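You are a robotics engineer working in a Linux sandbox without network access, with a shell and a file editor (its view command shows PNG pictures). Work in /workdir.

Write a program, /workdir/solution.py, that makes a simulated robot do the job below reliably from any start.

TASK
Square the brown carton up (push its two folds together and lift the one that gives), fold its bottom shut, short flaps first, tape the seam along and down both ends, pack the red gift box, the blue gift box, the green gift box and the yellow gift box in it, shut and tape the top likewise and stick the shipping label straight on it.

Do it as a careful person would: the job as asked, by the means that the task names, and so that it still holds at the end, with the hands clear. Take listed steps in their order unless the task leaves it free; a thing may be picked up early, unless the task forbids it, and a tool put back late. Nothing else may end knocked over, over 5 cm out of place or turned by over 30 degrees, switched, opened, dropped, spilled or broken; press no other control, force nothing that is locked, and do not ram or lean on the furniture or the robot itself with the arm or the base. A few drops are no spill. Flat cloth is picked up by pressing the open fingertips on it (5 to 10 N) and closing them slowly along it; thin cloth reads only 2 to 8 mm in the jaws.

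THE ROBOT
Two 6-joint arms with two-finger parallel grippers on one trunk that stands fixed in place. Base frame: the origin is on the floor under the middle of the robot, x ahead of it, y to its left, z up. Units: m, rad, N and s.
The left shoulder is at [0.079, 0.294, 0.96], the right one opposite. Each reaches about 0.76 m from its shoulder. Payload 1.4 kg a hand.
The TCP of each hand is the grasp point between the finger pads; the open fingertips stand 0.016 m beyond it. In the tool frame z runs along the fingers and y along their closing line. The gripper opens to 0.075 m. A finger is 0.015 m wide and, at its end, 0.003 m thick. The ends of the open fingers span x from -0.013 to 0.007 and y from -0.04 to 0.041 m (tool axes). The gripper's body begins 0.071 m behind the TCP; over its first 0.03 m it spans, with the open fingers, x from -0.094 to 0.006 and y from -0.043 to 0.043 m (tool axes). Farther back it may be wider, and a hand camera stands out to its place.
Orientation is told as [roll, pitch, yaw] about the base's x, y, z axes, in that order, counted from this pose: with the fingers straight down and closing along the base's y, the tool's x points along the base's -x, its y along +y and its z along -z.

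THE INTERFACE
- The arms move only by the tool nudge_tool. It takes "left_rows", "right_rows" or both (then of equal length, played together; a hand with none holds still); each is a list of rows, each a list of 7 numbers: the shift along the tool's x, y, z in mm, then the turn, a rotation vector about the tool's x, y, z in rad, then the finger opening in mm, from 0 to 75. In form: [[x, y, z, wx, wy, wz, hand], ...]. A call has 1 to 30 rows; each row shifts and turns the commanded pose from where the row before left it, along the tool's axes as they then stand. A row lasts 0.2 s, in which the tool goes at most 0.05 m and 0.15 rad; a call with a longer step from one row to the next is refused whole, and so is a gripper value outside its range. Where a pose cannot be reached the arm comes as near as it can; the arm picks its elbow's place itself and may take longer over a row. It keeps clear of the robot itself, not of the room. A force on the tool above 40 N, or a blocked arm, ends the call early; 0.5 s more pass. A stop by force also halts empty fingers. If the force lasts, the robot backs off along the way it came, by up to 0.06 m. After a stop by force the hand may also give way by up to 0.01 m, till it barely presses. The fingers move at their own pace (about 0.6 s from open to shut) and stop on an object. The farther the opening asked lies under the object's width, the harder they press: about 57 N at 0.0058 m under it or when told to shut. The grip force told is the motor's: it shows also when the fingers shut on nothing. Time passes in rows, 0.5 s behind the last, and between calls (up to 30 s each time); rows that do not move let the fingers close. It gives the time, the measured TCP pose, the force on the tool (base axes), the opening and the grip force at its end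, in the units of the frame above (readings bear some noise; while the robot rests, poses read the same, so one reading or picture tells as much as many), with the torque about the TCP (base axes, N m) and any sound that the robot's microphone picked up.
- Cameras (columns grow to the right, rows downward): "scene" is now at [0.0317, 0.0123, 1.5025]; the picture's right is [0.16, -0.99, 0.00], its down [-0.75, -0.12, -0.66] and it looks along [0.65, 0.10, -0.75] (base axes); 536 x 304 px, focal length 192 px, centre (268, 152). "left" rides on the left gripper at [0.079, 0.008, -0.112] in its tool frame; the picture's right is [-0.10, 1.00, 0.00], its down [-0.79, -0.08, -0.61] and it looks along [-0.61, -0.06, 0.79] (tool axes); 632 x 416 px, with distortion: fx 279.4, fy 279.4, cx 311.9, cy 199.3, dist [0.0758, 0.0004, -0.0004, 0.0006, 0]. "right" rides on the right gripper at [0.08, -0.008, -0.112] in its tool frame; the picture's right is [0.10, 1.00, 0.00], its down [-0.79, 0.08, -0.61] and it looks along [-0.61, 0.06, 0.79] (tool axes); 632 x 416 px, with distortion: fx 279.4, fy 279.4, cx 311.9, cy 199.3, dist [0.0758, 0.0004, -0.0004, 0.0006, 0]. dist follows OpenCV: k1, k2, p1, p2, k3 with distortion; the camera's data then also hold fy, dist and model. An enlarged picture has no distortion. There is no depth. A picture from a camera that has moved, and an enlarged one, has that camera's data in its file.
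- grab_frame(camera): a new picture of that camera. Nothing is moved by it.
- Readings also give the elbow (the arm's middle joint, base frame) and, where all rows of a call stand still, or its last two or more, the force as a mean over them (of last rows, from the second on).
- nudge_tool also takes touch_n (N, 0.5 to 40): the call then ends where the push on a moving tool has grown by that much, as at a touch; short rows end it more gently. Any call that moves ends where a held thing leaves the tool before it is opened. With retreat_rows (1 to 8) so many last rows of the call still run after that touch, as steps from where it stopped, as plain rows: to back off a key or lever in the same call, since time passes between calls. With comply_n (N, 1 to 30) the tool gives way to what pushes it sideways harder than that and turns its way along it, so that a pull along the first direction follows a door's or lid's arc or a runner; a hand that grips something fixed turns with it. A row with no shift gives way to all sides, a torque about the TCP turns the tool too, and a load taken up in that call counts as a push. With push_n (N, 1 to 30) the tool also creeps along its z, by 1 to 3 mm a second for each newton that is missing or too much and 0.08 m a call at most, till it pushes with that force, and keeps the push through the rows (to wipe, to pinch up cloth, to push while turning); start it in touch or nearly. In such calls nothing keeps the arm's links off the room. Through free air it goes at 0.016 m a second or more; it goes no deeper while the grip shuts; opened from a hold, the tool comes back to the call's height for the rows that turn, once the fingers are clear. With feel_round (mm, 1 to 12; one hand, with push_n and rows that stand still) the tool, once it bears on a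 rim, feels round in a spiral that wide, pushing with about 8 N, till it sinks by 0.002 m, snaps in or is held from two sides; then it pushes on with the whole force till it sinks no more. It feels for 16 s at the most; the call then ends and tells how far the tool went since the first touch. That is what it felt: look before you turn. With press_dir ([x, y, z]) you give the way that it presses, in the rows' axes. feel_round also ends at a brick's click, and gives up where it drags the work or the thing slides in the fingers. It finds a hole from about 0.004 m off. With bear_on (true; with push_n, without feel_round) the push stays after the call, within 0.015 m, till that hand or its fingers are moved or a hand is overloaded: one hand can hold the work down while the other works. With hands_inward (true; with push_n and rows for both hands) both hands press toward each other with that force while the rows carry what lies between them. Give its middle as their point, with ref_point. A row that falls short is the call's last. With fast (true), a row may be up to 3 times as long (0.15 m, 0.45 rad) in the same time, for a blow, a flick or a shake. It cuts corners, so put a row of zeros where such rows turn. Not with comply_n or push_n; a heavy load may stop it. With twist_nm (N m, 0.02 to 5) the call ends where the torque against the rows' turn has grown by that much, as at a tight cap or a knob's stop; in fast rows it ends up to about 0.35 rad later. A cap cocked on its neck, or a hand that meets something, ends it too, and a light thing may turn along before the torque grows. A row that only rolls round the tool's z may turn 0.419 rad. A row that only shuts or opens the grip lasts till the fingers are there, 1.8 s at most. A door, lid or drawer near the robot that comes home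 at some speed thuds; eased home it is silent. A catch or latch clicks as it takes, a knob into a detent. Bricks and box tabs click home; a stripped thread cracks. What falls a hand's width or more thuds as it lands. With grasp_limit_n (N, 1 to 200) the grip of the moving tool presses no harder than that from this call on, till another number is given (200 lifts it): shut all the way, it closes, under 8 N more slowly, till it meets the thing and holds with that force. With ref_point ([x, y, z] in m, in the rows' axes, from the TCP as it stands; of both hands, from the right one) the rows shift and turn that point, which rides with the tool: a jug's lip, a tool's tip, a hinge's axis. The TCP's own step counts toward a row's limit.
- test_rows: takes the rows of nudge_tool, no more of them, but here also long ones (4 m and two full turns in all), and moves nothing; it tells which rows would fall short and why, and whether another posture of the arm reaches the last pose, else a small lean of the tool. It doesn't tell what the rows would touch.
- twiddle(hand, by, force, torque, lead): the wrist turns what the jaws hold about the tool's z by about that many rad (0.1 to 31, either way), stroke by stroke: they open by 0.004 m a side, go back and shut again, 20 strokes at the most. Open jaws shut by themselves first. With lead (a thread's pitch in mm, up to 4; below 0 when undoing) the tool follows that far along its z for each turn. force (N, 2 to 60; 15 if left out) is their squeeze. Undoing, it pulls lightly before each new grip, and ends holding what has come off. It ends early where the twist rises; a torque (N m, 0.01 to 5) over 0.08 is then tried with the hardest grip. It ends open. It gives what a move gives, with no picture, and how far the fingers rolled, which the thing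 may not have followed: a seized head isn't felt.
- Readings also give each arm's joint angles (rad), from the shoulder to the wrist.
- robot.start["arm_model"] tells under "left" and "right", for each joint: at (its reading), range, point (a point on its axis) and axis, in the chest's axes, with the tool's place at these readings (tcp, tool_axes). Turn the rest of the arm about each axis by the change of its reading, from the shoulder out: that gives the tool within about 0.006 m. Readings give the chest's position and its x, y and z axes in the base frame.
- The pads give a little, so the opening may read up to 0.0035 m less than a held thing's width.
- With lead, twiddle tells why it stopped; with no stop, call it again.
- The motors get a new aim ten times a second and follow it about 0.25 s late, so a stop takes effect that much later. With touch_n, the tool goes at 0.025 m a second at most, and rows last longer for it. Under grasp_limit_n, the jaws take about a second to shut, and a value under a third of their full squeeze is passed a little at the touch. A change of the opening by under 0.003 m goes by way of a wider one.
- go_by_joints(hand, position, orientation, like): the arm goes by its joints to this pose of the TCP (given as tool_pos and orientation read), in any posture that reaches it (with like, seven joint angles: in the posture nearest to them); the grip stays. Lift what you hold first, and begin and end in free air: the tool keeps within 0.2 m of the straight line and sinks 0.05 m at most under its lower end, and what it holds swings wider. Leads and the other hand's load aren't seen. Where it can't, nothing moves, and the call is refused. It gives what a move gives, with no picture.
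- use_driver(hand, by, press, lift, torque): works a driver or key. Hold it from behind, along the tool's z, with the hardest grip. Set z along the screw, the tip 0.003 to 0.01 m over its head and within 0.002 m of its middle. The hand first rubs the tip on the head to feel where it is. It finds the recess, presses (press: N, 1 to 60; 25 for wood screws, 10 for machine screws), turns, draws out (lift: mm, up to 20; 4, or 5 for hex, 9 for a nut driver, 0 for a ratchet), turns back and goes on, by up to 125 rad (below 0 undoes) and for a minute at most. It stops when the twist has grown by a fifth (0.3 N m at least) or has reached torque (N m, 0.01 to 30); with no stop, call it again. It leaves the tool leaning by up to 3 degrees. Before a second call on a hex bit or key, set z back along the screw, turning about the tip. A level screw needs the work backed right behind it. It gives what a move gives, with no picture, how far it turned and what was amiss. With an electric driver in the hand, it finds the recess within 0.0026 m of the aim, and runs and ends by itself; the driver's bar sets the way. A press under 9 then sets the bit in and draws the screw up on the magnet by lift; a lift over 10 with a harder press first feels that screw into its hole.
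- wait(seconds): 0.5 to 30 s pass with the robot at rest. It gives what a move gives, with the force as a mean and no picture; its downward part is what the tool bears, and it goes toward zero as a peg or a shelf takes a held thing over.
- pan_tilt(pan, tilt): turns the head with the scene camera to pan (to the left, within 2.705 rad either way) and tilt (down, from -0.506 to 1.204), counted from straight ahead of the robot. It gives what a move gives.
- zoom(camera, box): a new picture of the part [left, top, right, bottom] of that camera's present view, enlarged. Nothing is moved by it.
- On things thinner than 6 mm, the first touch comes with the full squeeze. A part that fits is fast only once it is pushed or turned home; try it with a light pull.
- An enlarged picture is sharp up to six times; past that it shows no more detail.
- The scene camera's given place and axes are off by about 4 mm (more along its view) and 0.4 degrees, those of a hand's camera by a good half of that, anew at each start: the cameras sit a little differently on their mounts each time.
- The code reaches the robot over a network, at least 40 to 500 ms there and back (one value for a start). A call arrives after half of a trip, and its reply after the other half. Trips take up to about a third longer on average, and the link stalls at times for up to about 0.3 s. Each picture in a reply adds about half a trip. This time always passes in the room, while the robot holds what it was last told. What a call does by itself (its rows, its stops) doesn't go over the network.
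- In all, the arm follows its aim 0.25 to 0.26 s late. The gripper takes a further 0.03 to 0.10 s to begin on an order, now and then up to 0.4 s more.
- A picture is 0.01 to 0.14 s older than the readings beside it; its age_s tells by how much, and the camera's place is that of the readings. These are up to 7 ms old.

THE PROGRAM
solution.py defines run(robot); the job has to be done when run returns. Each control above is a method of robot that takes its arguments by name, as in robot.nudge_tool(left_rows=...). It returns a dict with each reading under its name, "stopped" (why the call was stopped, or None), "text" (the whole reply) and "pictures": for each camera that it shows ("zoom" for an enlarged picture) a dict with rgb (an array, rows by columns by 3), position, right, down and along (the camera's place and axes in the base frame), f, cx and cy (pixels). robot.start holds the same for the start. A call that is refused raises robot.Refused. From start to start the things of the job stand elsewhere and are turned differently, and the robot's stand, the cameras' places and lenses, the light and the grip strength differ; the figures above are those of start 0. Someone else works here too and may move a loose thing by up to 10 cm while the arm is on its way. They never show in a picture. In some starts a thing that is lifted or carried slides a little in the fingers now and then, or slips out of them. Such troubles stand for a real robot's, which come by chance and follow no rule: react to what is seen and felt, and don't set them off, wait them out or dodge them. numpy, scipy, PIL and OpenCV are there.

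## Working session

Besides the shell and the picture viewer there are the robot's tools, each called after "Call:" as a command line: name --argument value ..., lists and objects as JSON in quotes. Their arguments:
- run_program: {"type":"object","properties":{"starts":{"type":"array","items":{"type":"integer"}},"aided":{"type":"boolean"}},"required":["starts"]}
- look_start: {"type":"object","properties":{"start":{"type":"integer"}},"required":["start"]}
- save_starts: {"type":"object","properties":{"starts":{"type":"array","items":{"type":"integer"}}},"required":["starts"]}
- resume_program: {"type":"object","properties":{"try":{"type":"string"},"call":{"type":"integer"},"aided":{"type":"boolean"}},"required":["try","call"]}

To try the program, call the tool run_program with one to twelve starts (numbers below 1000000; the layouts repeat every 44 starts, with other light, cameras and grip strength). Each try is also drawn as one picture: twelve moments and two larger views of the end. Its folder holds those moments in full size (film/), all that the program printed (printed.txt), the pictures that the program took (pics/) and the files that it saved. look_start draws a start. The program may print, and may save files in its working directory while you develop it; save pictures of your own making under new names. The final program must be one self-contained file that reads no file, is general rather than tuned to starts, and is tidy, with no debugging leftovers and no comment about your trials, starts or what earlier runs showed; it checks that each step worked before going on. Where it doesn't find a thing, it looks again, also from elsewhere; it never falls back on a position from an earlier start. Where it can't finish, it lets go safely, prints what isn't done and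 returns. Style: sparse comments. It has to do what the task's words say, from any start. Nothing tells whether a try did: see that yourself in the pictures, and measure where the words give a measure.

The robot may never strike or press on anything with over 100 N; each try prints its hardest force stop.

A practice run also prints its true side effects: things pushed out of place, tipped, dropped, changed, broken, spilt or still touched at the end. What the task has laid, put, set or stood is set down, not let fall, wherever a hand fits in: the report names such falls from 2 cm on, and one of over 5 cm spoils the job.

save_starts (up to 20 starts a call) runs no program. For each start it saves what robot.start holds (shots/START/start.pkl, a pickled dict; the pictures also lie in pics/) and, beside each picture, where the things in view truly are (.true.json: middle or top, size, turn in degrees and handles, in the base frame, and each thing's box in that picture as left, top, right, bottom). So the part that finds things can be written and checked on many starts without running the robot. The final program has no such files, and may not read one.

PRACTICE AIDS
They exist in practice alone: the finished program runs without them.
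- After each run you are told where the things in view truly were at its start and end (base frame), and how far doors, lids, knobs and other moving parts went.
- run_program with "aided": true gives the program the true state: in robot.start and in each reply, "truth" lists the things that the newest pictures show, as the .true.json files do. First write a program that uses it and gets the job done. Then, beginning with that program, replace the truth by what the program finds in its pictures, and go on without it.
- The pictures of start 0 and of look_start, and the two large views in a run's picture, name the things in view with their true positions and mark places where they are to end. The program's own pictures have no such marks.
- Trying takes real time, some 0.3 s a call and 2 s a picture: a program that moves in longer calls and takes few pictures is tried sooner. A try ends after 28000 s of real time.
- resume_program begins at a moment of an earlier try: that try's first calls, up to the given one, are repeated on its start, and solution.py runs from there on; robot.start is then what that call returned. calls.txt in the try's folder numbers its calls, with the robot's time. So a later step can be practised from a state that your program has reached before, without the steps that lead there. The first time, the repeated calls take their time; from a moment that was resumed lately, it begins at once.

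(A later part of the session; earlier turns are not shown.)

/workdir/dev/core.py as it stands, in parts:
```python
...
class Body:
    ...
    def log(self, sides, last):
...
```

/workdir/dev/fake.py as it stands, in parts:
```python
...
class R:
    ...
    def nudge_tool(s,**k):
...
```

View /workdir/m.png

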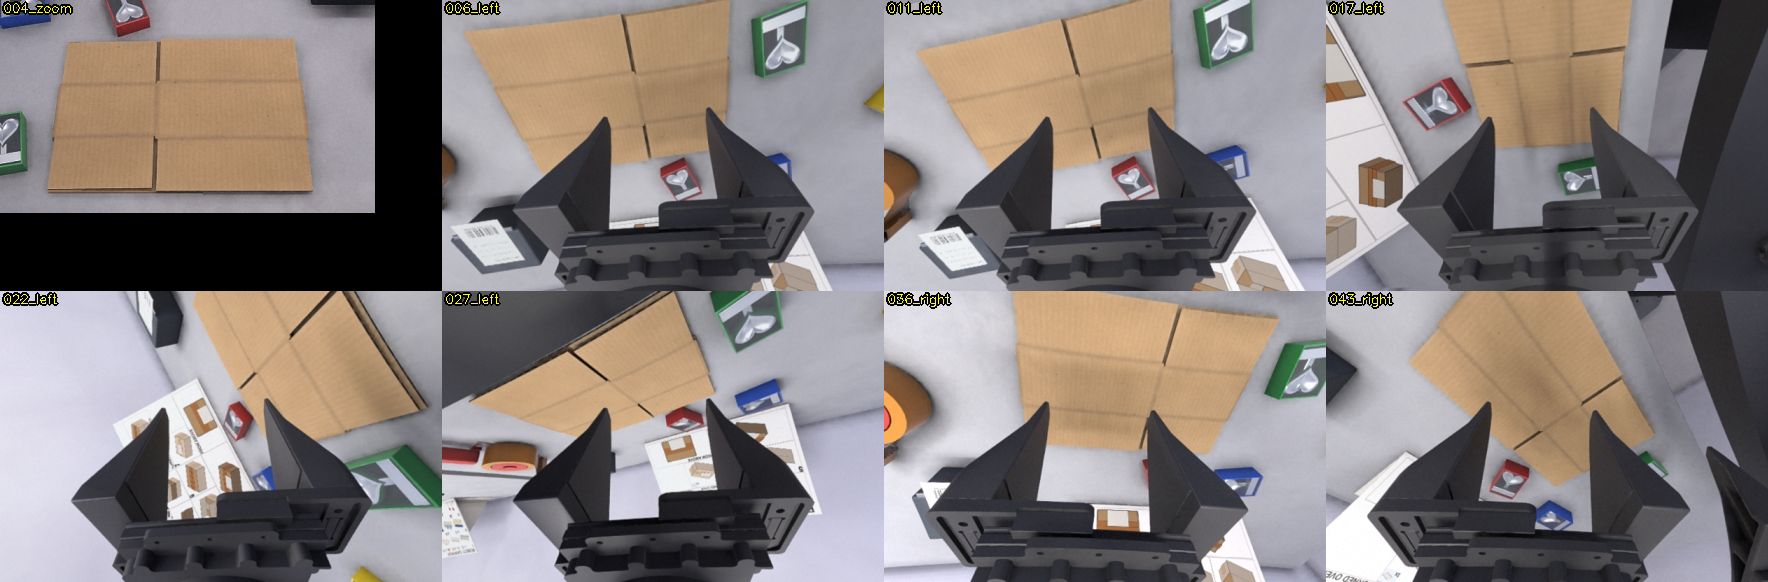

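```bash
mkdir -p /workdir/src && cd /workdir/src && cat > p1_geometry.py <<'E'
"""Erects a carton, tapes its bottom, packs four gift boxes, tapes its top and labels it."""
import itertools

import cv2
import numpy as np
from scipy.ndimage import map_coordinates
from scipy.optimize import least_squares
from scipy.spatial.transform import Rotation

TABLE = 0.74
X, Y, Z = np.eye(3)
DOWN = np.diag([-1.0, 1.0, -1.0])
SIDE = {"left": 1.0, "right": -1.0}
rad, deg, norm = np.radians, np.degrees, np.linalg.norm


class Trouble(Exception):
    pass


# ---------------------------------------------------------------- geometry

def vec(*v):
    return np.array(v, float)


def unit(v):
    return np.asarray(v, float) / norm(v)


def sin(degrees):
    return np.sin(rad(degrees))


def cos(degrees):
    return np.cos(rad(degrees))


def wrap(degrees, period=360):
    return (degrees + period / 2) % period - period / 2


def turn(vector):
    return cv2.Rodrigues(np.array(vector, float))[0]


def turn_of(R):
    return Rotation.from_matrix(R).as_rotvec()


def rot(axis, degrees):
    return turn(unit(axis) * rad(degrees))


def axes(z, x):
    z = unit(z)
    x = unit(x - z * (z @ x))
    return np.column_stack([x, np.cross(z, x), z])


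def pose(p=(0, 0, 0), R=np.eye(3)):
    T = np.eye(4)
    T[:3, :3], T[:3, 3] = R, p
    return T


def level(x, y, z, yaw):
    return pose([x, y, z], rot(Z, yaw))


def yaw_of(T):
    return deg(np.arctan2(T[1, 0], T[0, 0]))


def inv(T):
    return pose(-T[:3, :3].T @ T[:3, 3], T[:3, :3].T)


def apply(T, points):
    return np.asarray(points, float) @ T[:3, :3].T + T[:3, 3]


def shifted(T, d):
    return pose(T[:3, 3] + d, T[:3, :3])


def slid(T, x):
    """T moved on the table by x[0], x[1] and turned about its own origin by x[2] degrees."""
    return pose(T[:3, 3] + [x[0], x[1], 0], rot(Z, x[2]) @ T[:3, :3])


def apart(A, B):
    return norm(A[:3, 3] - B[:3, 3]), deg(norm(turn_of(A[:3, :3].T @ B[:3, :3])))


def blend(A, B, s):
    return pose(A[:3, 3] + s * (B[:3, 3] - A[:3, 3]), A[:3, :3] @ turn(turn_of(A[:3, :3].T @ B[:3, :3]) * s))


def block(low, high):
    return np.array(list(itertools.product(*zip(low, high))), float)


def drum(x, y, radius, low, high):
    return np.array([[x + radius * cos(a), y + radius * sin(a), z] for a in range(0, 360, 15) for z in (low, high)])


def both(f):
    return {side: f(side) for side in SIDE}


# ---------------------------------------------------------------- kinematics

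LIMITS = np.array([[-2.583, 3.019], [-1.535, 2.059], [0.035, 3.054], [-1.535, 1.535], [0.035, 3.106], [-2.059, 2.059]])
FINGERTIP = vec(-0.003, 0, 0.016)


def tip(p, R):
    """The TCP pose that puts the fingertips at p."""
    return pose(p, R) @ pose(-FINGERTIP)


def joints_for(side, T):
    """Joint angles for a TCP pose, and how far (rad) they stay inside the arm's range."""
    s = SIDE[side]
    wrist = apply(T, [-0.044, 0, -0.1663]) - [0.06, 0.3 * s, 0.96]
    yaw = np.arctan2(wrist[1], wrist[0])
    M = turn(-yaw * Z) @ T[:3, :3] @ DOWN
    pitch, roll, spin = np.arctan2(M[0, 2], M[2, 2]), -np.arcsin(np.clip(M[1, 2], -1, 1)), np.arctan2(M[1, 0], M[1, 1])
    r = np.hypot(wrist[0], wrist[1]) - 0.02 + 0.074 * np.sin(pitch)
    h = wrist[2] + 0.074 * np.cos(pitch)
    d, a, b = np.hypot(r, h), 0.264, 0.2522
    bend = np.arccos(np.clip((d * d - a * a - b * b) / (2 * a * b), -1, 1))
    shoulder = np.arctan2(r, h) - np.arctan2(b * np.sin(bend), a + b * np.cos(bend))
    elbow = bend + 0.2402
    q = vec(-s * yaw, shoulder, elbow, pitch + np.pi - shoulder - elbow, np.pi / 2 + s * roll, s * spin)
    return q, min(np.min(q - LIMITS[:, 0]), np.min(LIMITS[:, 1] - q), (a + b - 0.004 - d) * 10)


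def margin(side, *poses):
    return min(joints_for(side, T)[1] for T in poses)


def links(side, q):
    """Frames of the upper arm, the forearm, the wrist and the TCP."""
    s = SIDE[side]
    upper = pose([0.06, 0.3 * s, 0.96], turn(-s * q[0] * Z)) @ pose([0.02, 0, 0], turn(q[1] * Y))
    fore = upper @ pose([0, 0, 0.264], turn((q[2] - np.pi / 2) * Y))
    wrist = fore @ pose([0.245, 0, 0.06], turn((q[3] - np.pi / 2) * Y))
    hand = wrist @ pose([0, 0, -0.074], turn(s * (q[4] - np.pi / 2) * X) @ turn(s * q[5] * Z) @ DOWN)
    return upper, fore, wrist, hand @ pose([0.044, 0, 0.1663])


def fk(side, q):
    return links(side, q)[-1]


def jacobian(side, q):
    T = fk(side, q)
    changes = [(fk(side, q + d) - T) / 1e-5 for d in np.eye(6) * 1e-5]
    return np.array([np.r_[D[:3, 3], (D[:3, :3] @ T[:3, :3].T)[[2, 0, 1], [1, 2, 0]]] for D in changes]).T


def eased(side, T, room=0.08):
    """The pose itself, or the least pitched one with the same fingertip place that the arm can take."""
    yaw = -SIDE[side] * joints_for(side, T)[0][0]
    for angle in sorted(range(-70, 31, 2), key=abs):
        other = tip(apply(T, FINGERTIP), rot(turn(yaw * Z) @ Y, angle) @ T[:3, :3])
        if margin(side, other) > room:
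            return other
    return T


def balls(T, *runs):
    """Rows of (x, y, z, radius) along straight runs, each given by its two ends and a count."""
    rows = np.concatenate([np.linspace(a, b, n) for a, b, n in runs]) / 1000
    return np.column_stack([apply(T, rows[:, :3]), rows[:, 3]])


def hand_balls(side, T, jaw):
    runs = [((-44, 0, -110, 34), (-44, 0, -200, 36), 4), ((-5, 0, -150, 9), (70, 8 * SIDE[side], -125, 9), 6),
            ((88, 8 * SIDE[side], -122, 18),) * 2 + (1,)]
    for s in (-1, 1):
        y = s * jaw / 2
        runs += [((2, y + 2 * s, 11, 5), (-6, y + 13 * s, -62, 14), 6), ((-9, y + 2 * s, 11, 5), (-62, y + 9 * s, -62, 12), 7),
                 ((-12, 27 * s, -86, 20), (-76, 27 * s, -86, 20), 3)]
    return balls(T, *runs)


def arm_balls(side, T, jaw):
    upper, fore, wrist, _ = links(side, joints_for(side, T)[0])
    return np.concatenate([hand_balls(side, T, jaw), balls(wrist, ((0, 0, 0, 42), (42, 0, -74, 42), 3)),
                           balls(fore, ((40, 0, 60, 40), (245, 0, 60, 40), 7)), balls(upper, ((0, 0, 0, 48), (0, 0, 264, 48), 7))])

E
cat > p2_motion.py <<'E'

# ---------------------------------------------------------------- motion

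STIFFNESS = vec(80, 80, 80, 10, 10, 10)
FRICTION = vec(7, 23, 19, 28, 23, 22) / 1000


class Arm:
    """Turns wanted poses and pushes into commands for soft joints with friction."""

    def __init__(self, side, reading):
        self.side = side
        self.offset = np.zeros(6)
        self.jaw = 75.0
        self.bear()
        self.take(reading)
        self.rebase()

    def bear(self, weight=0.0, weight_at=FINGERTIP, push_at=FINGERTIP):
        self.weight, self.weight_at, self.push_at = weight, weight_at, push_at

    def take(self, reading):
        R = Rotation.from_euler("xyz", reading[self.side + "_orientation"]).as_matrix() @ DOWN
        self.told = pose(reading[self.side + "_tool_pos"], R)
        self.q = joints_for(self.side, self.told)[0]
        self.force = np.array(reading[self.side + "_wrist_force"])
        self.width = reading[self.side + "_width"] * 1000

    @property
    def at(self):
        return fk(self.side, self.q + self.offset)

    @property
    def end(self):
        return apply(self.at, self.push_at)

    def rebase(self):
        self.command, self.goal = self.told, self.at
        self.lead, self.push = np.zeros(6), np.zeros(3)

    def give(self, q, push):
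        R = fk(self.side, q)[:3, :3]
        lift = self.weight * Z
        wrench = np.r_[push + lift, np.cross(R @ self.push_at, push) + np.cross(R @ self.weight_at, lift)]
        return jacobian(self.side, q).T @ wrench / STIFFNESS if wrench.any() else 0.0

    def row(self, T, push, relax=False):
        q = joints_for(self.side, T)[0]
        step = q - joints_for(self.side, self.goal)[0]
        self.lead = np.zeros(6) if relax else np.clip(self.lead + np.clip(step / 0.003, -0.7, 0.7), -1, 1)
        aim = q - self.offset + self.lead * FRICTION + self.give(q, push)
        command = fk(self.side, np.clip(aim, LIMITS[:, 0] + 0.01, LIMITS[:, 1] - 0.01))
        d = inv(self.command) @ command
        d = blend(np.eye(4), d, 1 / max(1.0, norm(d[:3, 3]) / 0.049, norm(turn_of(d[:3, :3])) / 0.148))
        self.command, self.goal, self.push = self.command @ d, T, push
        return [*(d[:3, 3] * 1000).tolist(), *turn_of(d[:3, :3]).tolist(), self.jaw]


def as_paths(left, right):
    return {s: [p] if isinstance(p, np.ndarray) else list(p) for s, p in zip(SIDE, (left, right)) if p is not None}


class Body:
    def __init__(self, robot):
        self.robot = robot
        self.arms = both(lambda s: Arm(s, robot.start))
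        self.left, self.right = self.arms.values()
        self.heard = ""

    def send(self, rows, **options):
        count = len(next(iter(rows.values())))
        size = int(np.ceil(count / np.ceil(count / 30)))
        for k in range(0, count, size):
            reply = self.robot.nudge_tool(**{s + "_rows": r[k:k + size] for s, r in rows.items()}, **options)
            self.heard += " ".join(line for line in reply["text"].split("\n") if line.startswith("heard"))
            for arm in self.arms.values():
                arm.take(reply)
            if reply["stopped"] or "out of reach" in reply["text"]:
                for s in rows:
                    self.arms[s].rebase()
                return False
        return True

    def move(self, left=None, right=None, speed=0.1, spin=30, jaw=None, push=None, rest=0, exact=False, **options):
        """Runs one or both hands through their poses, each pushing (N, base axes) as given for them."""
        paths = as_paths(left, right)
        steps = {s: [self.arms[s].goal] for s in paths}
        pushes = {s: [self.arms[s].push] for s in paths}
        for k in range(max(map(len, paths.values()))):
            legs = {s: (steps[s][-1], p[min(k, len(p) - 1)]) for s, p in paths.items()}
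            wanted = {s: np.atleast_2d((push or {}).get(s, np.zeros(3)))[:k + 1][-1] for s in paths}
            seconds = max(max(*np.divide(apart(*legs[s]), (speed, spin)), norm(wanted[s] - pushes[s][-1]) / 18) for s in paths)
            n = max(1, int(np.ceil(seconds / 0.2 - 1e-6)))
            for s in paths:
                steps[s] += [blend(*legs[s], (i + 1) / n) for i in range(n)]
                pushes[s] += list(np.linspace(pushes[s][-1], wanted[s], n + 1)[1:])
        for s in paths:
            if margin(s, *steps[s][1:]) < min(0, margin(s, steps[s][0])) - 0.03:
                raise Trouble(f"the {s} hand cannot reach its work")
        rows = {}
        for s in paths:
            arm = self.arms[s]
            if jaw is not None:
                arm.jaw = float(jaw[s] if isinstance(jaw, dict) else jaw)
            rows[s] = [arm.row(T, f) for T, f in zip(steps[s][1:], pushes[s][1:])]
            rows[s] += [arm.row(arm.goal, arm.push) for _ in range(rest + 2 * exact)]
            if exact:
                rows[s].append(arm.row(arm.goal, arm.push, relax=True))
        return self.send(rows, **options)

    def swing(self, left=None, right=None, speed=0.2, **options):
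        """Free travel: the TCP goes straight from pose to pose while the wrist joints turn evenly."""
        paths = as_paths(left, right)
        steps = {s: [self.arms[s].goal] for s in paths}
        for k in range(max(map(len, paths.values()))):
            legs = {s: (steps[s][-1], p[min(k, len(p) - 1)]) for s, p in paths.items()}
            ends = {s: [joints_for(s, T)[0] for T in legs[s]] for s in paths}
            n = 1 + int(max(max(norm(ends[s][1] - ends[s][0]) / 0.13, apart(*legs[s])[0] / speed / 0.18) for s in paths))
            for s, t in itertools.product(paths, np.linspace(0, 1, n + 1)[1:]):
                by_joints = fk(s, ends[s][0] + t * (ends[s][1] - ends[s][0]))
                straight = pose(blend(*legs[s], t)[:3, 3], by_joints[:3, :3])
                steps[s].append(legs[s][1] if t == 1 else eased(s, straight, min(0.06, margin(s, *legs[s]))))
        return self.move(**{s: p[1:] for s, p in steps.items()}, speed=speed, spin=41, **options)

    def settle(self, *sides, tolerance=0.002):
        for _ in range(2):
            rows = {}
            for s in sides:
                arm = self.arms[s]
                if norm(arm.end - apply(arm.goal, arm.push_at)) > tolerance:
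                    arm.lead = np.clip((joints_for(s, arm.goal)[0] - arm.q - arm.offset) / 0.003, -1, 1)
                    rows[s] = [arm.row(arm.goal, arm.push, relax=k == 3) for k in range(4)]
            if rows:
                self.send(rows)

    def grip(self, side, jaw, **options):
        self.arms[side].jaw = float(jaw)
        self.send({side: [[0.0] * 6 + [float(jaw)]] * 3}, **options)
        return self.arms[side].width

E
cat > p3_vision.py <<'E'

# ---------------------------------------------------------------- vision

TINTS = {"card": (29, 14, 0.2), "tape": (31, 11, 0.6), "red": (-2, 14, 0.42), "yellow": (52, 11, 0.45),
         "green": (135, 40, 0.3), "blue": (220, 22, 0.45)}


def white_of(rgb):
    pixels = rgb[::4, ::4].reshape(-1, 3).astype(float)
    pixels = pixels[(pixels.min(1) > 0.68 * pixels.max(1)) & (pixels.max(1) < 250) & (pixels.mean(1) > 60)]
    return np.median(pixels / pixels.mean(1, keepdims=True), 0) if len(pixels) > 50 else np.ones(3)


def sample(image, px):
    return map_coordinates(image, [px[..., 1] - 0.5, px[..., 0] - 0.5], order=1, mode="nearest", output=float)


def fill(image, px, value=1):
    hull = cv2.convexHull(np.clip(px, -3000, 3000).astype(np.float32))
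    cv2.fillConvexPoly(image, np.round((hull - 0.5) * 8).astype(np.int32), value, shift=3)


class View:
    """A picture without distortion or colour cast, with its camera and the pixels that the arms hide."""

    def __init__(self, picture, white):
        R = Rotation.from_matrix(np.column_stack([picture[k] for k in ("right", "down", "along")])).as_matrix()
        self.T = pose(picture["position"], R)
        self.focal, self.centre = vec(picture["f"], picture.get("fy", picture["f"])), vec(picture["cx"], picture["cy"])
        self.rgb = (picture["rgb"] / white).astype(np.float32)
        if "dist" in picture:
            K = np.array([[self.focal[0], 0, self.centre[0]], [0, self.focal[1], self.centre[1]], [0, 0, 1]])
            grid = cv2.initUndistortRectifyMap(K, vec(*picture["dist"]), None, K, self.rgb.shape[1::-1], cv2.CV_32FC1)
            self.rgb = cv2.remap(self.rgb, *grid, cv2.INTER_LINEAR, borderMode=cv2.BORDER_REPLICATE)
        self.rgb = cv2.GaussianBlur(self.rgb, (0, 0), 0.6)
        self.hidden = self.blank()

    def blank(self):
        return np.zeros(self.rgb.shape[:2], np.uint8)

    def project(self, points):
        p = apply(inv(self.T), points)
        return p[..., :2] / np.maximum(p[..., 2:], 0.01) * self.focal + self.centre

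    def on_level(self, px, z):
        xy = (np.asarray(px, float) - self.centre) / self.focal
        ray = np.concatenate([xy, np.ones_like(xy[..., :1])], -1) @ self.T[:3, :3].T
        return self.T[:3, 3] + ray * (z - self.T[2, 3]) / np.minimum(ray[..., 2:], -0.01)

    def shows(self, px):
        return (px > 8).all(-1) & (px < vec(*self.rgb.shape[1::-1]) - 8).all(-1) & (sample(self.hidden, px) == 0)

    def hide(self, spheres):
        for p, radius, px in zip(apply(inv(self.T), spheres[:, :3]), spheres[:, 3], self.project(spheres[:, :3])):
            if p[2] > 0.04:
                cv2.circle(self.hidden, (int(px[0]), int(px[1])), int(self.focal[0] * (radius + 0.004) / p[2]), 1, -1)

    def tint(self, name):
        hue, saturation, value = cv2.split(cv2.cvtColor(self.rgb, cv2.COLOR_RGB2HSV))
        if name == "white":
            return ((saturation < 0.2) & (value > 0.8 * np.percentile(value, 99.5))).astype(np.uint8)
        middle, spread, least = TINTS[name]
        return ((abs(wrap(hue - middle)) < spread) & (saturation > least) & (saturation * value > 11)).astype(np.uint8)

    def blobs(self, name, z, close=3):
        """The patches of a colour, largest first, each as its outline on the level z."""
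        mask = cv2.morphologyEx(self.tint(name), cv2.MORPH_CLOSE, np.ones((close, close), np.uint8))
        found = cv2.findContours(mask, cv2.RETR_EXTERNAL, cv2.CHAIN_APPROX_NONE)[0]
        return [self.on_level(c[:, 0] + 0.5, z) for c in sorted(found, key=cv2.contourArea, reverse=True) if len(c) > 11]

    def cover(self, parts):
        image = self.blank()
        for part in parts:
            fill(image, self.project(part))
        return image

    def outline(self, parts):
        """Visible points on the outline of convex parts, as weights of their corners, with outward normals."""
        corners = np.concatenate(parts)
        px, weights, normals, first = self.project(corners), [], [], 0
        for part in parts:
            ring = first + cv2.convexHull(px[first:first + len(part)].astype(np.float32), returnPoints=False)[:, 0]
            first += len(part)
            for i, j in zip(ring, np.roll(ring, -1)):
                n = min(int(norm(px[j] - px[i]) / 6 + 0.4), 60)
                for t in (np.arange(n) + 0.5) / max(n, 1):
                    weights.append(np.bincount([i, j], [1 - t, t], len(corners)))
                    normals.append(unit(px[j] - px[i])[::-1] * [1, -1])
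        weights, normals = np.reshape(weights, (-1, len(corners))), np.reshape(normals, (-1, 2))
        at = self.project(weights @ corners)
        cover = self.cover(parts)
        keep = self.shows(at) & (sample(cover, at + 2 * normals) + sample(cover, at + 6 * normals) < 0.5)
        return weights[keep], normals[keep], at[keep]

    def match(self, parts, mask, reach):
        """Pairs outline points with the nearest place where the colour ends."""
        weights, normals, at = self.outline(parts)
        steps = np.arange(-reach - 3, reach + 3.1, 0.25)
        lines = at[:, None] + normals[:, None] * steps[:, None]
        inside = sample(mask, lines)
        colour = np.stack([sample(self.rgb[..., k], lines) for k in range(3)], -1)
        change = norm(colour[:, 9:-15] - colour[:, 15:-9], axis=-1) * (inside[:, :-24] - inside[:, 24:] > 0.5)
        change *= self.shows(lines[:, 24:]) * (1 - 0.3 * (steps[12:-12] / (reach + 6)) ** 2)
        found = change.max(1) > 6
        return weights[found], normals[found], (at + normals * steps[12 + change.argmax(1), None])[found], len(at)


def fit(views, name, shape, spread, reaches=(14, 7, 3)):
    """Fits shape(x), a list of convex parts, to a colour's edges. Gives x and the share of the outline that agrees."""
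    x, masks = np.zeros(len(spread)), [view.tint(name) for view in views]

    def misses(x):
        corners = np.concatenate(shape(x))
        off = [np.sum((v.project(w @ corners) - to) * n, 1) for v, (w, n, to, _) in zip(views, pairs)]
        return np.concatenate(off)

    def cost(x):
        off = misses(x) / scale
        return np.r_[np.sign(off) * np.sqrt(np.log1p(off * off)) * 0.5, x / spread]

    for reach in reaches:
        parts, scale = shape(x), reach / 3
        pairs = [view.match(parts, mask, reach) for view, mask in zip(views, masks)]
        x = least_squares(cost, x, x_scale=spread, max_nfev=12).x
    return x, np.sum(abs(misses(x)) < 2) / max(sum(p[3] for p in pairs), 12)


def rectangle(points, z):
    """Pose (x along the longer side) and size of the least rectangle round level points."""
    (x, y), (a, b), yaw = cv2.minAreaRect(points[:, :2].astype(np.float32))
    return level(x, y, z, wrap(yaw + 90 * (a < b), 180)), vec(max(a, b), min(a, b))


# ---------------------------------------------------------------- shapes

BOARD, FLAP = 0.0035, 0.0755
HALF = vec(0.11, 0.075)
HINGE = (0.042, 0.0455)
GIFT = vec(0.08, 0.056, 0.032)
LABEL = vec(0.114, 0.076, 0)
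LABEL_HEIGHT = TABLE + 0.075
GUN_HEIGHT = TABLE + 0.029
ROLLER = vec(0.1415, -0.0505, 0)
GUN_RED = [block((-0.153, -0.028, -0.019), (-0.03, -0.006, 0.019)), drum(0.037, 0.0085, 0.037, 0.024, 0.025)]
GUN_ROLL = [drum(0.037, 0.0085, 0.054, -0.024, 0.024)]


def carton_parts(upper=(0, 0, 0, 0), lower=(0, 0, 0, 0), corner=90):
    """Four walls, four upper and four lower flaps, each in the order +x, +y, -x, -y. The seam runs along x."""
    slant = HALF[1] * vec(cos(corner), sin(corner), 0)
    walls, flaps = [], {1: [], -1: []}
    for k, (middle, along) in enumerate(((HALF[0] * X, slant), (slant, -X), (-HALF[0] * X, -slant), (-slant, X))):
        frame, half, hinge = pose(middle, axes(Z, along)) @ pose(-BOARD / 2 * Y), HALF[1 - k % 2], HINGE[k % 2]
        walls.append(apply(frame, block((-half, -BOARD / 2, -hinge), (half, BOARD / 2, hinge))))
        for end, angles in ((1, upper), (-1, lower)):
            flap = block((0.003 - half, -BOARD / 2, 0), (half - 0.003, BOARD / 2, end * FLAP))
            flaps[end].append(apply(frame @ pose(end * hinge * Z, rot(X, -end * angles[k])), flap))
    return np.array(walls + flaps[1] + flaps[-1])


# The flat carton in a level frame at its middle: y points to the fold under its short upper wall.
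FLAT = apply(pose(R=axes(X, -Y)), carton_parts(corner=2))
FLAT_HEIGHT = TABLE + 0.0061

E
cd .. && cat > dev/lib.py <<'E'
import glob,pickle,json,os,sys
for _f in sorted(glob.glob('/workdir/src/p*.py')): exec(compile(open(_f).read(),_f,'exec'))
np.set_printoptions(precision=4, suppress=True, linewidth=170)
def stack(ims,cols):
    h=max(i.shape[0] for i in ims); w=max(i.shape[1] for i in ims); rows=(len(ims)+cols-1)//cols
    M=np.zeros((rows*h,cols*w,3),np.uint8)
    for k,i in enumerate(ims): M[k//cols*h:k//cols*h+i.shape[0],k%cols*w:k%cols*w+i.shape[1]]=i
    return M
def loadall(f):
    out=[]
    with open(f,'rb') as h:
        while True:
            try: out.append(pickle.load(h))
            except EOFError: return out
def truth0(n):
    T={}
    for f in glob.glob(f'/workdir/shots/{n}/pics/*.true.json'):
        for t in json.load(open(f))['things']: T[t['name']]=t
    return T
def draw(v,parts=None,k=1,text=None,hid=True):
    im=np.clip(v.rgb[...,::-1],0,255).astype(np.uint8).copy()
    if hid: im[(v.hidden>0)&(cv2.erode(v.hidden,None)==0)]=(255,0,255)
    im=cv2.resize(im,None,fx=k,fy=k,interpolation=cv2.INTER_CUBIC if k>1 else cv2.INTER_AREA)
    if parts is not None:
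        for p in v.outline(parts)[2]: cv2.circle(im,tuple(np.round(p*k-.5).astype(int).tolist()),1,(0,255,0),-1)
    if text: cv2.putText(im,text,(3,12),0,.42,(0,0,0),3); cv2.putText(im,text,(3,12),0,.42,(0,255,255),1)
    return im
def show(ims,cols): cv2.imwrite('/workdir/m.png',stack(ims,cols))
E
python3 - <<'E'
exec(open('dev/lib.py').read())
ims=[]
def hide(v,r):
    for s in SIDE:
        a=Arm(s,r); v.hide(arm_balls(s,a.at,a.width))
L=loadall('runs/032_start2/log.pkl')
w=white_of(L[0]['pictures']['scene']['rgb'])
for i in (0,1,2,3):
    r=L[i]; k,p=next(iter(r['pictures'].items())); v=View(p,w); hide(v,r['readings'])
    ims.append(draw(v,apply(level(.4144,-.0221,.861,26.5),carton_parts([90]*4)) if i==3 else None))
L=loadall('runs/006_start2/log.pkl')
for i in (1,2):
    r=L[i]; k,p=next(iter(r['pictures'].items())); v=View(p,white_of(p['rgb']))
    T=level(.36,.01,FLAT_HEIGHT,0)
    x,g=fit([v],'card',lambda x:apply(slid(T,x),FLAT),vec(.03,.03,10)); print(x,g)
    ims.append(draw(v,apply(slid(T,x),FLAT)))
show(ims,3)
E
```

```text
[-0.0037 -0.0004  1.2013] 0.7137809187279152
[-0.0063 -0.013   0.3659] 0.5765765765765766
```

View /workdir/m.png

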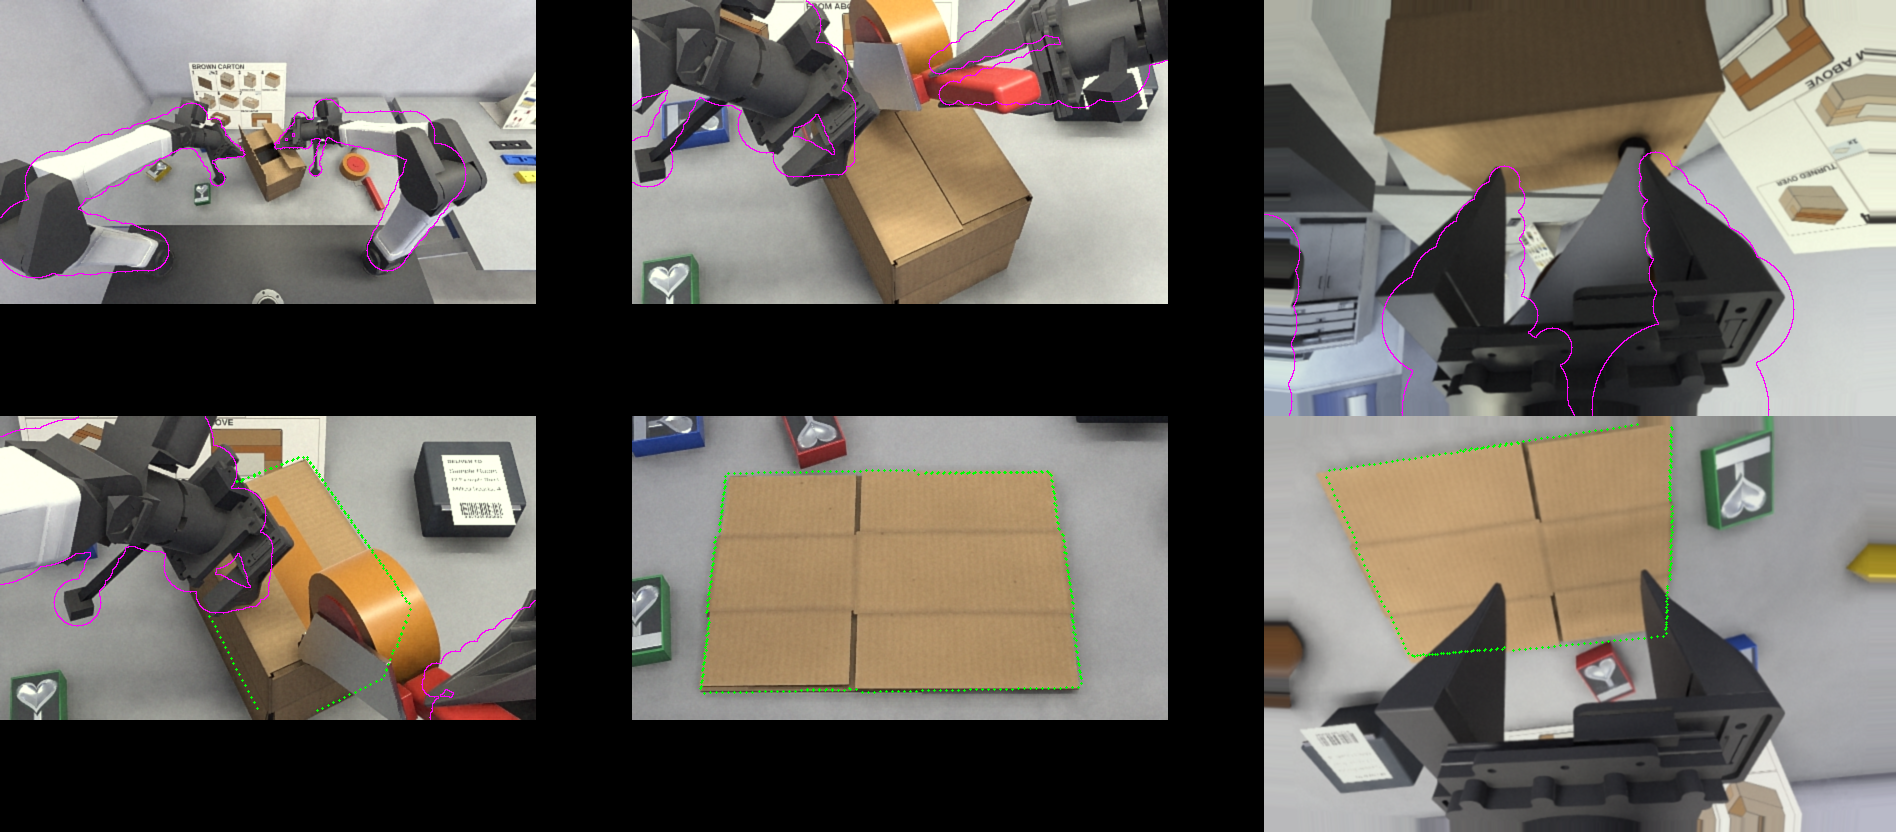

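```bash
cd /workdir && python3 - <<'E'
import re
def sub(f,a,b):
    s=open(f).read(); assert a in s,a; open(f,'w').write(s.replace(a,b))
sub('src/p1_geometry.py',"((88, 8 * SIDE[side], -122, 18),) * 2 + (1,)]","((88, 8 * SIDE[side], -122, 16),) * 2 + (1,), ((-12, 0, -86, 20), (-76, 0, -86, 20), 3)]")
sub('src/p1_geometry.py',"((40, 0, 60, 40), (245, 0, 60, 40), 7)","((10, 0, 50, 46), (245, 0, 60, 36), 8)")
sub('src/p3_vision.py',"""        if "dist" in picture:""","""        self.hidden = self.blank()
        if "dist" in picture:""")
sub('src/p3_vision.py',"""        self.rgb = cv2.GaussianBlur(self.rgb, (0, 0), 0.6)
        self.hidden = self.blank()
""","""            self.hidden = cv2.remap(self.hidden, *grid, cv2.INTER_NEAREST, borderValue=1)
        self.rgb = cv2.GaussianBlur(self.rgb, (0, 0), 0.6)
""")
E
cat > dev/sub.py <<'E'
def sub(f,a,b,n=1):
    import glob
    f=glob.glob(f'/workdir/src/{f}*.py')[0] if '/' not in f else f
    s=open(f).read(); assert a in s,('missing',a); assert n==0 or s.count(a)==n,('count',s.count(a),a); open(f,'w').write(s.replace(a,b))
def between(f,a,b,new):
    import glob
    f=glob.glob(f'/workdir/src/{f}*.py')[0] if '/' not in f else f
    s=open(f).read(); i=s.index(a); j=s.index(b,i+1) if b else len(s); open(f,'w').write(s[:i]+new+s[j:])
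E
cat > src/p4_eyes.py <<'E'

# ---------------------------------------------------------------- finding things

def camera_mount(side):
    s = SIDE[side]
    return pose([0.0795, 0.008 * s, -0.112], axes(vec(-0.61, -0.06 * s, 0.79), vec(-0.1 * s, 1, 0)))


class Eyes:
    def __init__(self, robot, body):
        self.robot, self.body = robot, body
        self.white = {name: white_of(picture["rgb"]) for name, picture in robot.start["pictures"].items()}
        self.mount_error = both(lambda s: np.eye(4))
        self.scene = None

    def view(self, picture, camera):
        view = View(picture, self.white[camera])
        if camera in SIDE:
            arm = self.body.arms[camera]
            view.q, view.mount = arm.q, inv(arm.told) @ view.T
            view.T = arm.at @ view.mount @ self.mount_error[camera]
        for side, arm in self.body.arms.items():
            view.hide(arm_balls(side, arm.at, arm.width))
        return view

    def look(self, camera="scene"):
        return self.view(self.robot.grab_frame(camera=camera)["pictures"][camera], camera)

    def face(self, pan=0.0, tilt=1.0):
        self.robot.pan_tilt(pan=pan, tilt=tilt)
        self.scene = self.look()

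    def zoom(self, points, border=0.05):
        size = vec(*self.scene.rgb.shape[1::-1])
        px = self.scene.project(np.reshape(points, (-1, 1, 3)) + block((-border, -border, 0), (border, border, 0)))
        low, high = px.min((0, 1)), px.max((0, 1))
        half = size / 2 * np.clip(np.max((high - low) / size), 1 / 6, 1)
        middle = np.clip((low + high) / 2, half, size - half)
        reply = self.robot.zoom(camera="scene", box=[*(middle - half).tolist(), *(middle + half).tolist()])
        return self.view(reply["pictures"]["zoom"], "scene")


def flat_in(view):
    found = [rectangle(blob, TABLE + 0.008) for blob in view.blobs("card", TABLE + 0.008)[:4]]
    for T, size in found:
        if size[0] > 0.3 and 0.17 < size[1] < 0.4:
            x, share = fit([view], "card", lambda x: apply(slid(T, x), FLAT) + (FLAT_HEIGHT - T[2, 3]) * Z, vec(0.03, 0.03, 10))
            return shifted(slid(T, x), (FLAT_HEIGHT - T[2, 3]) * Z)

E
cat > dev/debug.py <<'E'


# ================================================================ development only
import pickle, os, inspect, copy, time as _time
np.set_printoptions(precision=4, suppress=True, linewidth=170)
def note(*a):
    with open('notes.txt', 'a') as f: print(*a, file=f)
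def dump(name, o):
    with open(name, 'ab') as f: pickle.dump(o, f)
def fm(v, k=1000): return '(' + ' '.join(f'{x * k:.0f}' for x in v) + ')'
def caller():
    skip = {'send', 'move', 'swing', 'settle', 'grip', 'caller', 'call', '_send', '_view', 'look', 'zoom', 'view', '<lambda>', '<dictcomp>', 'both'}
    f = inspect.currentframe()
    while f.f_code.co_name in skip: f = f.f_back
    return f'{f.f_code.co_name}:{f.f_lineno}'
def true_box(truth):
    T = {t['name'].replace('brown carton', '').strip(): t for t in truth}
    W = dict(left=vec(-.1118, 0, 0), right=vec(.1118, 0, 0), front=vec(0, .0767, 0), back=vec(0, -.0767, 0))
    P, Q = [], []
    for n, w in W.items():
        k = '' if n == 'front' else n + ' wall'
        if k in T: P.append(w); Q.append(T[k]['centre'])
        for e, s in (('top', 1), ('bottom', -1)):
            if f'{n} {e} flap' in T: P.append(w + s * Z * (.042 if w[0] else .0455)); Q.append(T[f'{n} {e} flap']['pivot'])
    if len(P) < 3: return None
    P, Q = np.array(P), np.array(Q)
    if np.linalg.svd(P - P.mean(0))[1][1] < .01: return None
    R = Rotation.align_vectors(Q - Q.mean(0), P - P.mean(0))[0].as_matrix()
    return pose(Q.mean(0) - R @ P.mean(0), R)
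def brief(truth):
    B = true_box(truth); T = {t['name'].replace('brown carton ', ''): t for t in truth}
    o = '' if B is None else f'B{fm(B[:3, 3])} y{wrap(yaw_of(B) - 30, 180) + 30 if abs(B[2, 0]) < .7 else wrap(deg(np.arctan2(B[1, 2], B[0, 2])), 180):.0f} t{deg(np.arccos(np.clip(B[2, 2], -1, 1))):.0f}'
    w = [T[k]['now'] for k in ('left wall', 'right wall') if k in T]
    if w: o += f' w{w[0]:.0f}'
    for e in ('bottom', 'top'):
        a = [T.get(f'{n} {e} flap') for n in ('left', 'right', 'front', 'back')]
        if any(t and abs(t['now']) > 2 for t in a): o += f' {e[0]}[' + ' '.join(f"{t['now']:.0f}" if t else '-' for t in a) + ']'
    return o
class Spy:
    def __init__(s, robot):
        s._r = robot; s.start = robot.start; s.Refused = robot.Refused; s.last = robot.start; s.calls = 0; s.time = robot.start.get('time', 0)
    def __getattr__(s, n):
        def call(**k):
            r = getattr(s._r, n)(**k); s.calls += 1; s.last = r; s.time = r.get('time', s.time)
            for l in r['text'].split('\n') if n in ('nudge_tool', 'wait') else ():
                if l and not l.startswith(('time', 'left_', 'right_', 'chest', 'head', 'left joints allow', 'right joints allow', 'stops so far')): note('   >', l[:200])
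            return r
        return call
    truth = property(lambda s: {t['name']: t for t in s.last.get('truth', [])})
SPY = None
def spy(robot):
    global SPY
    SPY = Spy(robot); return SPY
def _patch():
    send, view = Body.send, Eyes.view
    def _send(self, rows, **o):
        ok = send(self, rows, **o); out = []
        for s in rows:
            a = self.arms[s]
            out.append(f"{s[0]}{fm(a.end)} e{fm(a.end - apply(a.goal, a.push_at))} F{fm(a.force, 1)} w{a.width:.0f}")
        note(f' #{SPY.calls} {SPY.time:.0f}s {caller()}', ' '.join(out), brief(SPY.last.get('truth', [])))
        dump('moves.pkl', dict(call=SPY.calls, time=SPY.time, by=caller(), arms={s: dict(a.__dict__) for s, a in self.arms.items()}, truth=SPY.last.get('truth', []), rows=rows))
        return ok
    def _view(self, picture, camera):
        v = view(self, picture, camera)
        dump('views.pkl', dict(call=SPY.calls, by=caller(), camera=camera, picture=picture, white=self.white[camera], T=v.T, hidden=np.packbits(v.hidden), arms={s: dict(a.__dict__) for s, a in self.body.arms.items()}, truth=SPY.last.get('truth', [])))
        return v
    Body.send, Eyes.view = _send, _view
_patch()
E
cat > dev/x1.py <<'E'
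PARK = both(lambda s: pose([0.25, 0.37 * SIDE[s], 0.98], DOWN))
def look_poses(side, middle):
    s=SIDE[side]; out=[]
    for yaw,lean,pitch,far in ((0,0,0,.33),(45,10,0,.33),(90,10,10,.3),(90,35,10,.3),(130,10,20,.3),(40,35,20,.28),(0,35,10,.28),(-35,10,0,.3),(0,0,30,.26),(30,0,-10,.22)):
        R=rot(X,-s*lean)@rot(Y,-pitch)@rot(Z,-s*yaw)@DOWN
        T=pose(middle,R)@pose(-apply(camera_mount(side),far*unit([0,-.2,1])))
        if margin(side,T)>.05 and hand_balls(side,T,75)[:,2].min()>TABLE+.07: out.append(T)
        else: note('skip',side,yaw,lean,pitch,margin(side,T),T[:3,3])
    return out
def run(robot):
    robot=spy(robot); b=Body(robot); e=Eyes(robot,b)
    b.swing(**PARK); e.face()
    e.zoom(block((.2,-.1,TABLE),(.72,.55,TABLE))); e.zoom(block((.25,-.6,TABLE),(.8,-.12,TABLE+.05)))
    T=flat_in(e.scene); e.zoom(apply(T,FLAT))
    for s in SIDE:
        for P in look_poses(s,T[:3,3]):
            b.swing(**{s:P},rest=2); e.look(s)
        b.swing(**{s:PARK[s]})
E
cat > dev/mk.sh <<'E'
#!/bin/bash
# mk.sh extra files...: builds solution.py
cd /workdir; cat src/p*.py dev/debug.py "$@" > solution.py
E
chmod +x dev/mk.sh; dev/mk.sh dev/x1.py; python3 - <<'E'
exec(open('/workdir/solution.py').read())
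note=print
for c in ((.36,.01),(.52,-.1),(.42,-.27)):
  for s in SIDE: print(c,s,len(look_poses(s,vec(*c,.746))))
E
```

```text
skip left 40 35 20 0.4060770848421571 [0.2828 0.1047 0.8255]
(0.36, 0.01) left 9
skip right 40 35 20 0.4438928066678356 [ 0.2828 -0.0847  0.8255]
(0.36, 0.01) right 9
skip left 0 0 0 -0.9338964297840924 [ 0.453  -0.0937  0.9293]
skip left 45 10 0 -0.4739469380580208 [ 0.4771 -0.0171  0.9175]
skip left 90 10 10 -0.07113040889502154 [ 0.4978 -0.0202  0.8893]
skip left 40 35 20 1.2667773276381753 [ 0.4428 -0.0053  0.8255]
skip left -35 10 0 -0.5504583246718031 [ 0.4731 -0.0991  0.9047]
skip left 30 0 -10 -1.5412597906495595 [ 0.52   -0.0896  0.8322]
(0.52, -0.1) left 4
skip right 0 0 0 0.0011409033400313628 [ 0.453  -0.1063  0.9293]
skip right 40 35 20 0.9957570113925827 [ 0.4428 -0.1947  0.8255]
skip right 30 0 -10 -0.5636369501802119 [ 0.52   -0.1104  0.8322]
(0.52, -0.1) right 7
skip left 0 0 0 -1.5813611640112535 [ 0.353  -0.2637  0.9293]
skip left 45 10 0 -0.9152597997405065 [ 0.3771 -0.1871  0.9175]
skip left 90 10 10 -0.6783371055222942 [ 0.3978 -0.1902  0.8893]
skip left 130 10 20 -0.4225062506634336 [ 0.4025 -0.2048  0.8972]
skip left 40 35 20 0.9478245610920488 [ 0.3428 -0.1753  0.8255]
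skip left -35 10 0 -1.0563349609110584 [ 0.3731 -0.2691  0.9047]
skip left 0 0 30 -0.7227784307209706 [ 0.3285 -0.2667  0.8325]
skip left 30 0 -10 -2.0404236866445755 [ 0.42   -0.2596  0.8322]
(0.42, -0.27) left 2
skip right 90 35 10 0.02121492747566789 [ 0.3978 -0.4029  0.8421]
skip right 130 10 20 -0.25056261813454705 [ 0.4025 -0.3352  0.8972]
skip right 40 35 20 0.8333365697977722 [ 0.3428 -0.3647  0.8255]
(0.42, -0.27) right 7
```

```bash
cd /workdir && python3 - <<'E'
exec(open('dev/sub.py').read())
between('dev/x1.py','def look_poses','def run','''def look_poses(side, middle, count=8):
    """Postures, as unlike each other as may be, in which a hand's camera looks at a point of the table."""
    s, pool = SIDE[side], []
    for yaw, lean, pitch, far in itertools.product((-30, 0, 45, 90, 120), (0, 20, 40), (0, 20, 40), (0.26, 0.32, 0.38, 0.44)):
        T = pose(middle, rot(X, -s * lean) @ rot(Y, -pitch) @ rot(Z, -s * yaw) @ DOWN)
        T = T @ pose(-apply(camera_mount(side), far * unit([0, -0.25, 1])))
        if margin(side, T) > 0.12 and (T @ camera_mount(side))[2, 3] > TABLE + 0.5 * far:
            x, y, z, r = arm_balls(side, T, 75).T
            if min(z - r) > TABLE + 0.1 and max(x + r) < 0.6 and max(s * y + r) < 0.45 and min(x[:40]) > 0.13:
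                pool.append((joints_for(side, T)[0] * [2, 2, 1.5, 1, 1, 0.7], T))
    chosen = pool[:1]
    while len(chosen) < min(count, len(pool)):
        chosen.append(max(pool, key=lambda a: min(norm(a[0] - b[0]) for b in chosen)))
    return [T for _, T in sorted(chosen, key=lambda a: -a[0][5])]
''')
E
dev/mk.sh dev/x1.py; python3 - <<'E'
exec(open('/workdir/solution.py').read())
note=print
for c in ((.36,.01),(.52,-.1),(.42,-.27)):
  for s in SIDE:
    P=look_poses(s,vec(*c,.746)); print(c,s,len(P),[fm(p[:3,3],100) for p in P])
E
```

```text
(0.36, 0.01) left 8 ['(26 4 90)', '(34 -0 87)', '(27 17 99)', '(27 11 102)', '(36 3 87)', '(32 11 90)', '(32 21 89)', '(42 18 99)']
(0.36, 0.01) right 8 ['(34 2 87)', '(27 -15 99)', '(27 -8 88)', '(33 -1 87)', '(39 -3 93)', '(31 -16 99)', '(42 -16 99)', '(31 -24 92)']
(0.52, -0.1) left 8 ['(32 -8 89)', '(42 -7 90)', '(33 6 92)', '(36 6 96)', '(47 9 89)', '(38 -2 100)', '(38 6 96)', '(47 15 92)']
(0.52, -0.1) right 8 ['(32 -12 89)', '(42 -8 90)', '(45 -15 98)', '(34 -23 96)', '(47 -29 89)', '(41 -15 89)', '(48 -16 98)', '(38 -26 96)']
(0.42, -0.27) left 8 ['(28 -17 92)', '(32 -24 90)', '(38 -17 90)', '(37 -8 89)', '(28 -11 96)', '(38 -13 95)', '(37 -2 92)', '(48 -2 92)']
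(0.42, -0.27) right 8 ['(28 -24 94)', '(40 -26 87)', '(28 -31 94)', '(37 -34 91)', '(26 -35 100)', '(27 -34 93)', '(43 -34 98)', '(39 -29 87)']
```

```bash
cd /workdir && cat >> src/p1_geometry.py <<'E'

def gap(a, b):
    return np.min(norm(a[:, None, :3] - b[:, :3], axis=-1) - a[:, 3:] - b[:, 3])

E
python3 - <<'E'
exec(open('dev/sub.py').read())
sub('dev/x1.py',"def look_poses(side, middle, count=8)","def look_poses(side, middle, other, count=9)")
sub('dev/x1.py',"x, y, z, r = arm_balls(side, T, 75).T","x, y, z, r = (spheres := arm_balls(side, T, 75)).T")
sub('dev/x1.py',"min(x[:40]) > 0.13:","min(x[:40]) > 0.13 and gap(spheres, other) > 0.06:")
sub('dev/x1.py',"for P in look_poses(s,T[:3,3]):","o='left' if s=='right' else 'right'\n        for P in look_poses(s,T[:3,3],arm_balls(o,PARK[o],75)):")
E
cat > dev/fake.py <<'E'
# dry run of solution.py against a kinematic stub
import sys,runpy,pickle,os,numpy as np
os.makedirs('/tmp/dry',exist_ok=True); os.chdir('/tmp/dry'); os.system('rm -f *')
g=runpy.run_path('/workdir/solution.py'); globals().update(g)
class R:
    Refused=type('Refused',(Exception,),{})
    def __init__(s):
        s.start=pickle.load(open(f'/workdir/shots/{sys.argv[1] if len(sys.argv)>1 else 2}/start.pkl','rb'))
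        s.start.pop('truth',None); s.s=dict(s.start); s.s['stopped']=None; s.s['text']=''
    def nudge_tool(s,**k):
        s.s=dict(s.s)
        for h in SIDE:
            T=pose(s.s[h+'_tool_pos'],Rotation.from_euler('xyz',s.s[h+'_orientation']).as_matrix()@DOWN)
            for r in k.get(h+'_rows',[]):
                assert np.linalg.norm(r[:3])<=50 and np.linalg.norm(r[3:6])<=.15
                T=T@pose(np.array(r[:3])/1000,Rotation.from_rotvec(r[3:6]).as_matrix())
            s.s[h+'_tool_pos']=T[:3,3]; s.s[h+'_orientation']=Rotation.from_matrix(T[:3,:3]@DOWN).as_euler('xyz')
        return s.s
    def __getattr__(s,n): return lambda **k: dict(s.s,pictures=dict(s.start['pictures'],zoom=s.start['pictures']['scene']))
g['run'](R()); print('dry ok')
E
dev/mk.sh dev/x1.py; time python3 dev/fake.py; tail -3 /tmp/dry/notes.txt
```

```text
dry ok
 #40 0s run:645 r(348 -97 975) e(0 -2 -3) F(0 0 0) w75 
 #42 0s run:645 r(351 -162 912) e(3 2 5) F(0 0 0) w75 
 #44 0s run:646 r(249 -374 965) e(-4 -4 1) F(0 0 0) w75 
real	0m0.812s
user	0m0.962s
sys	0m0.059s
```

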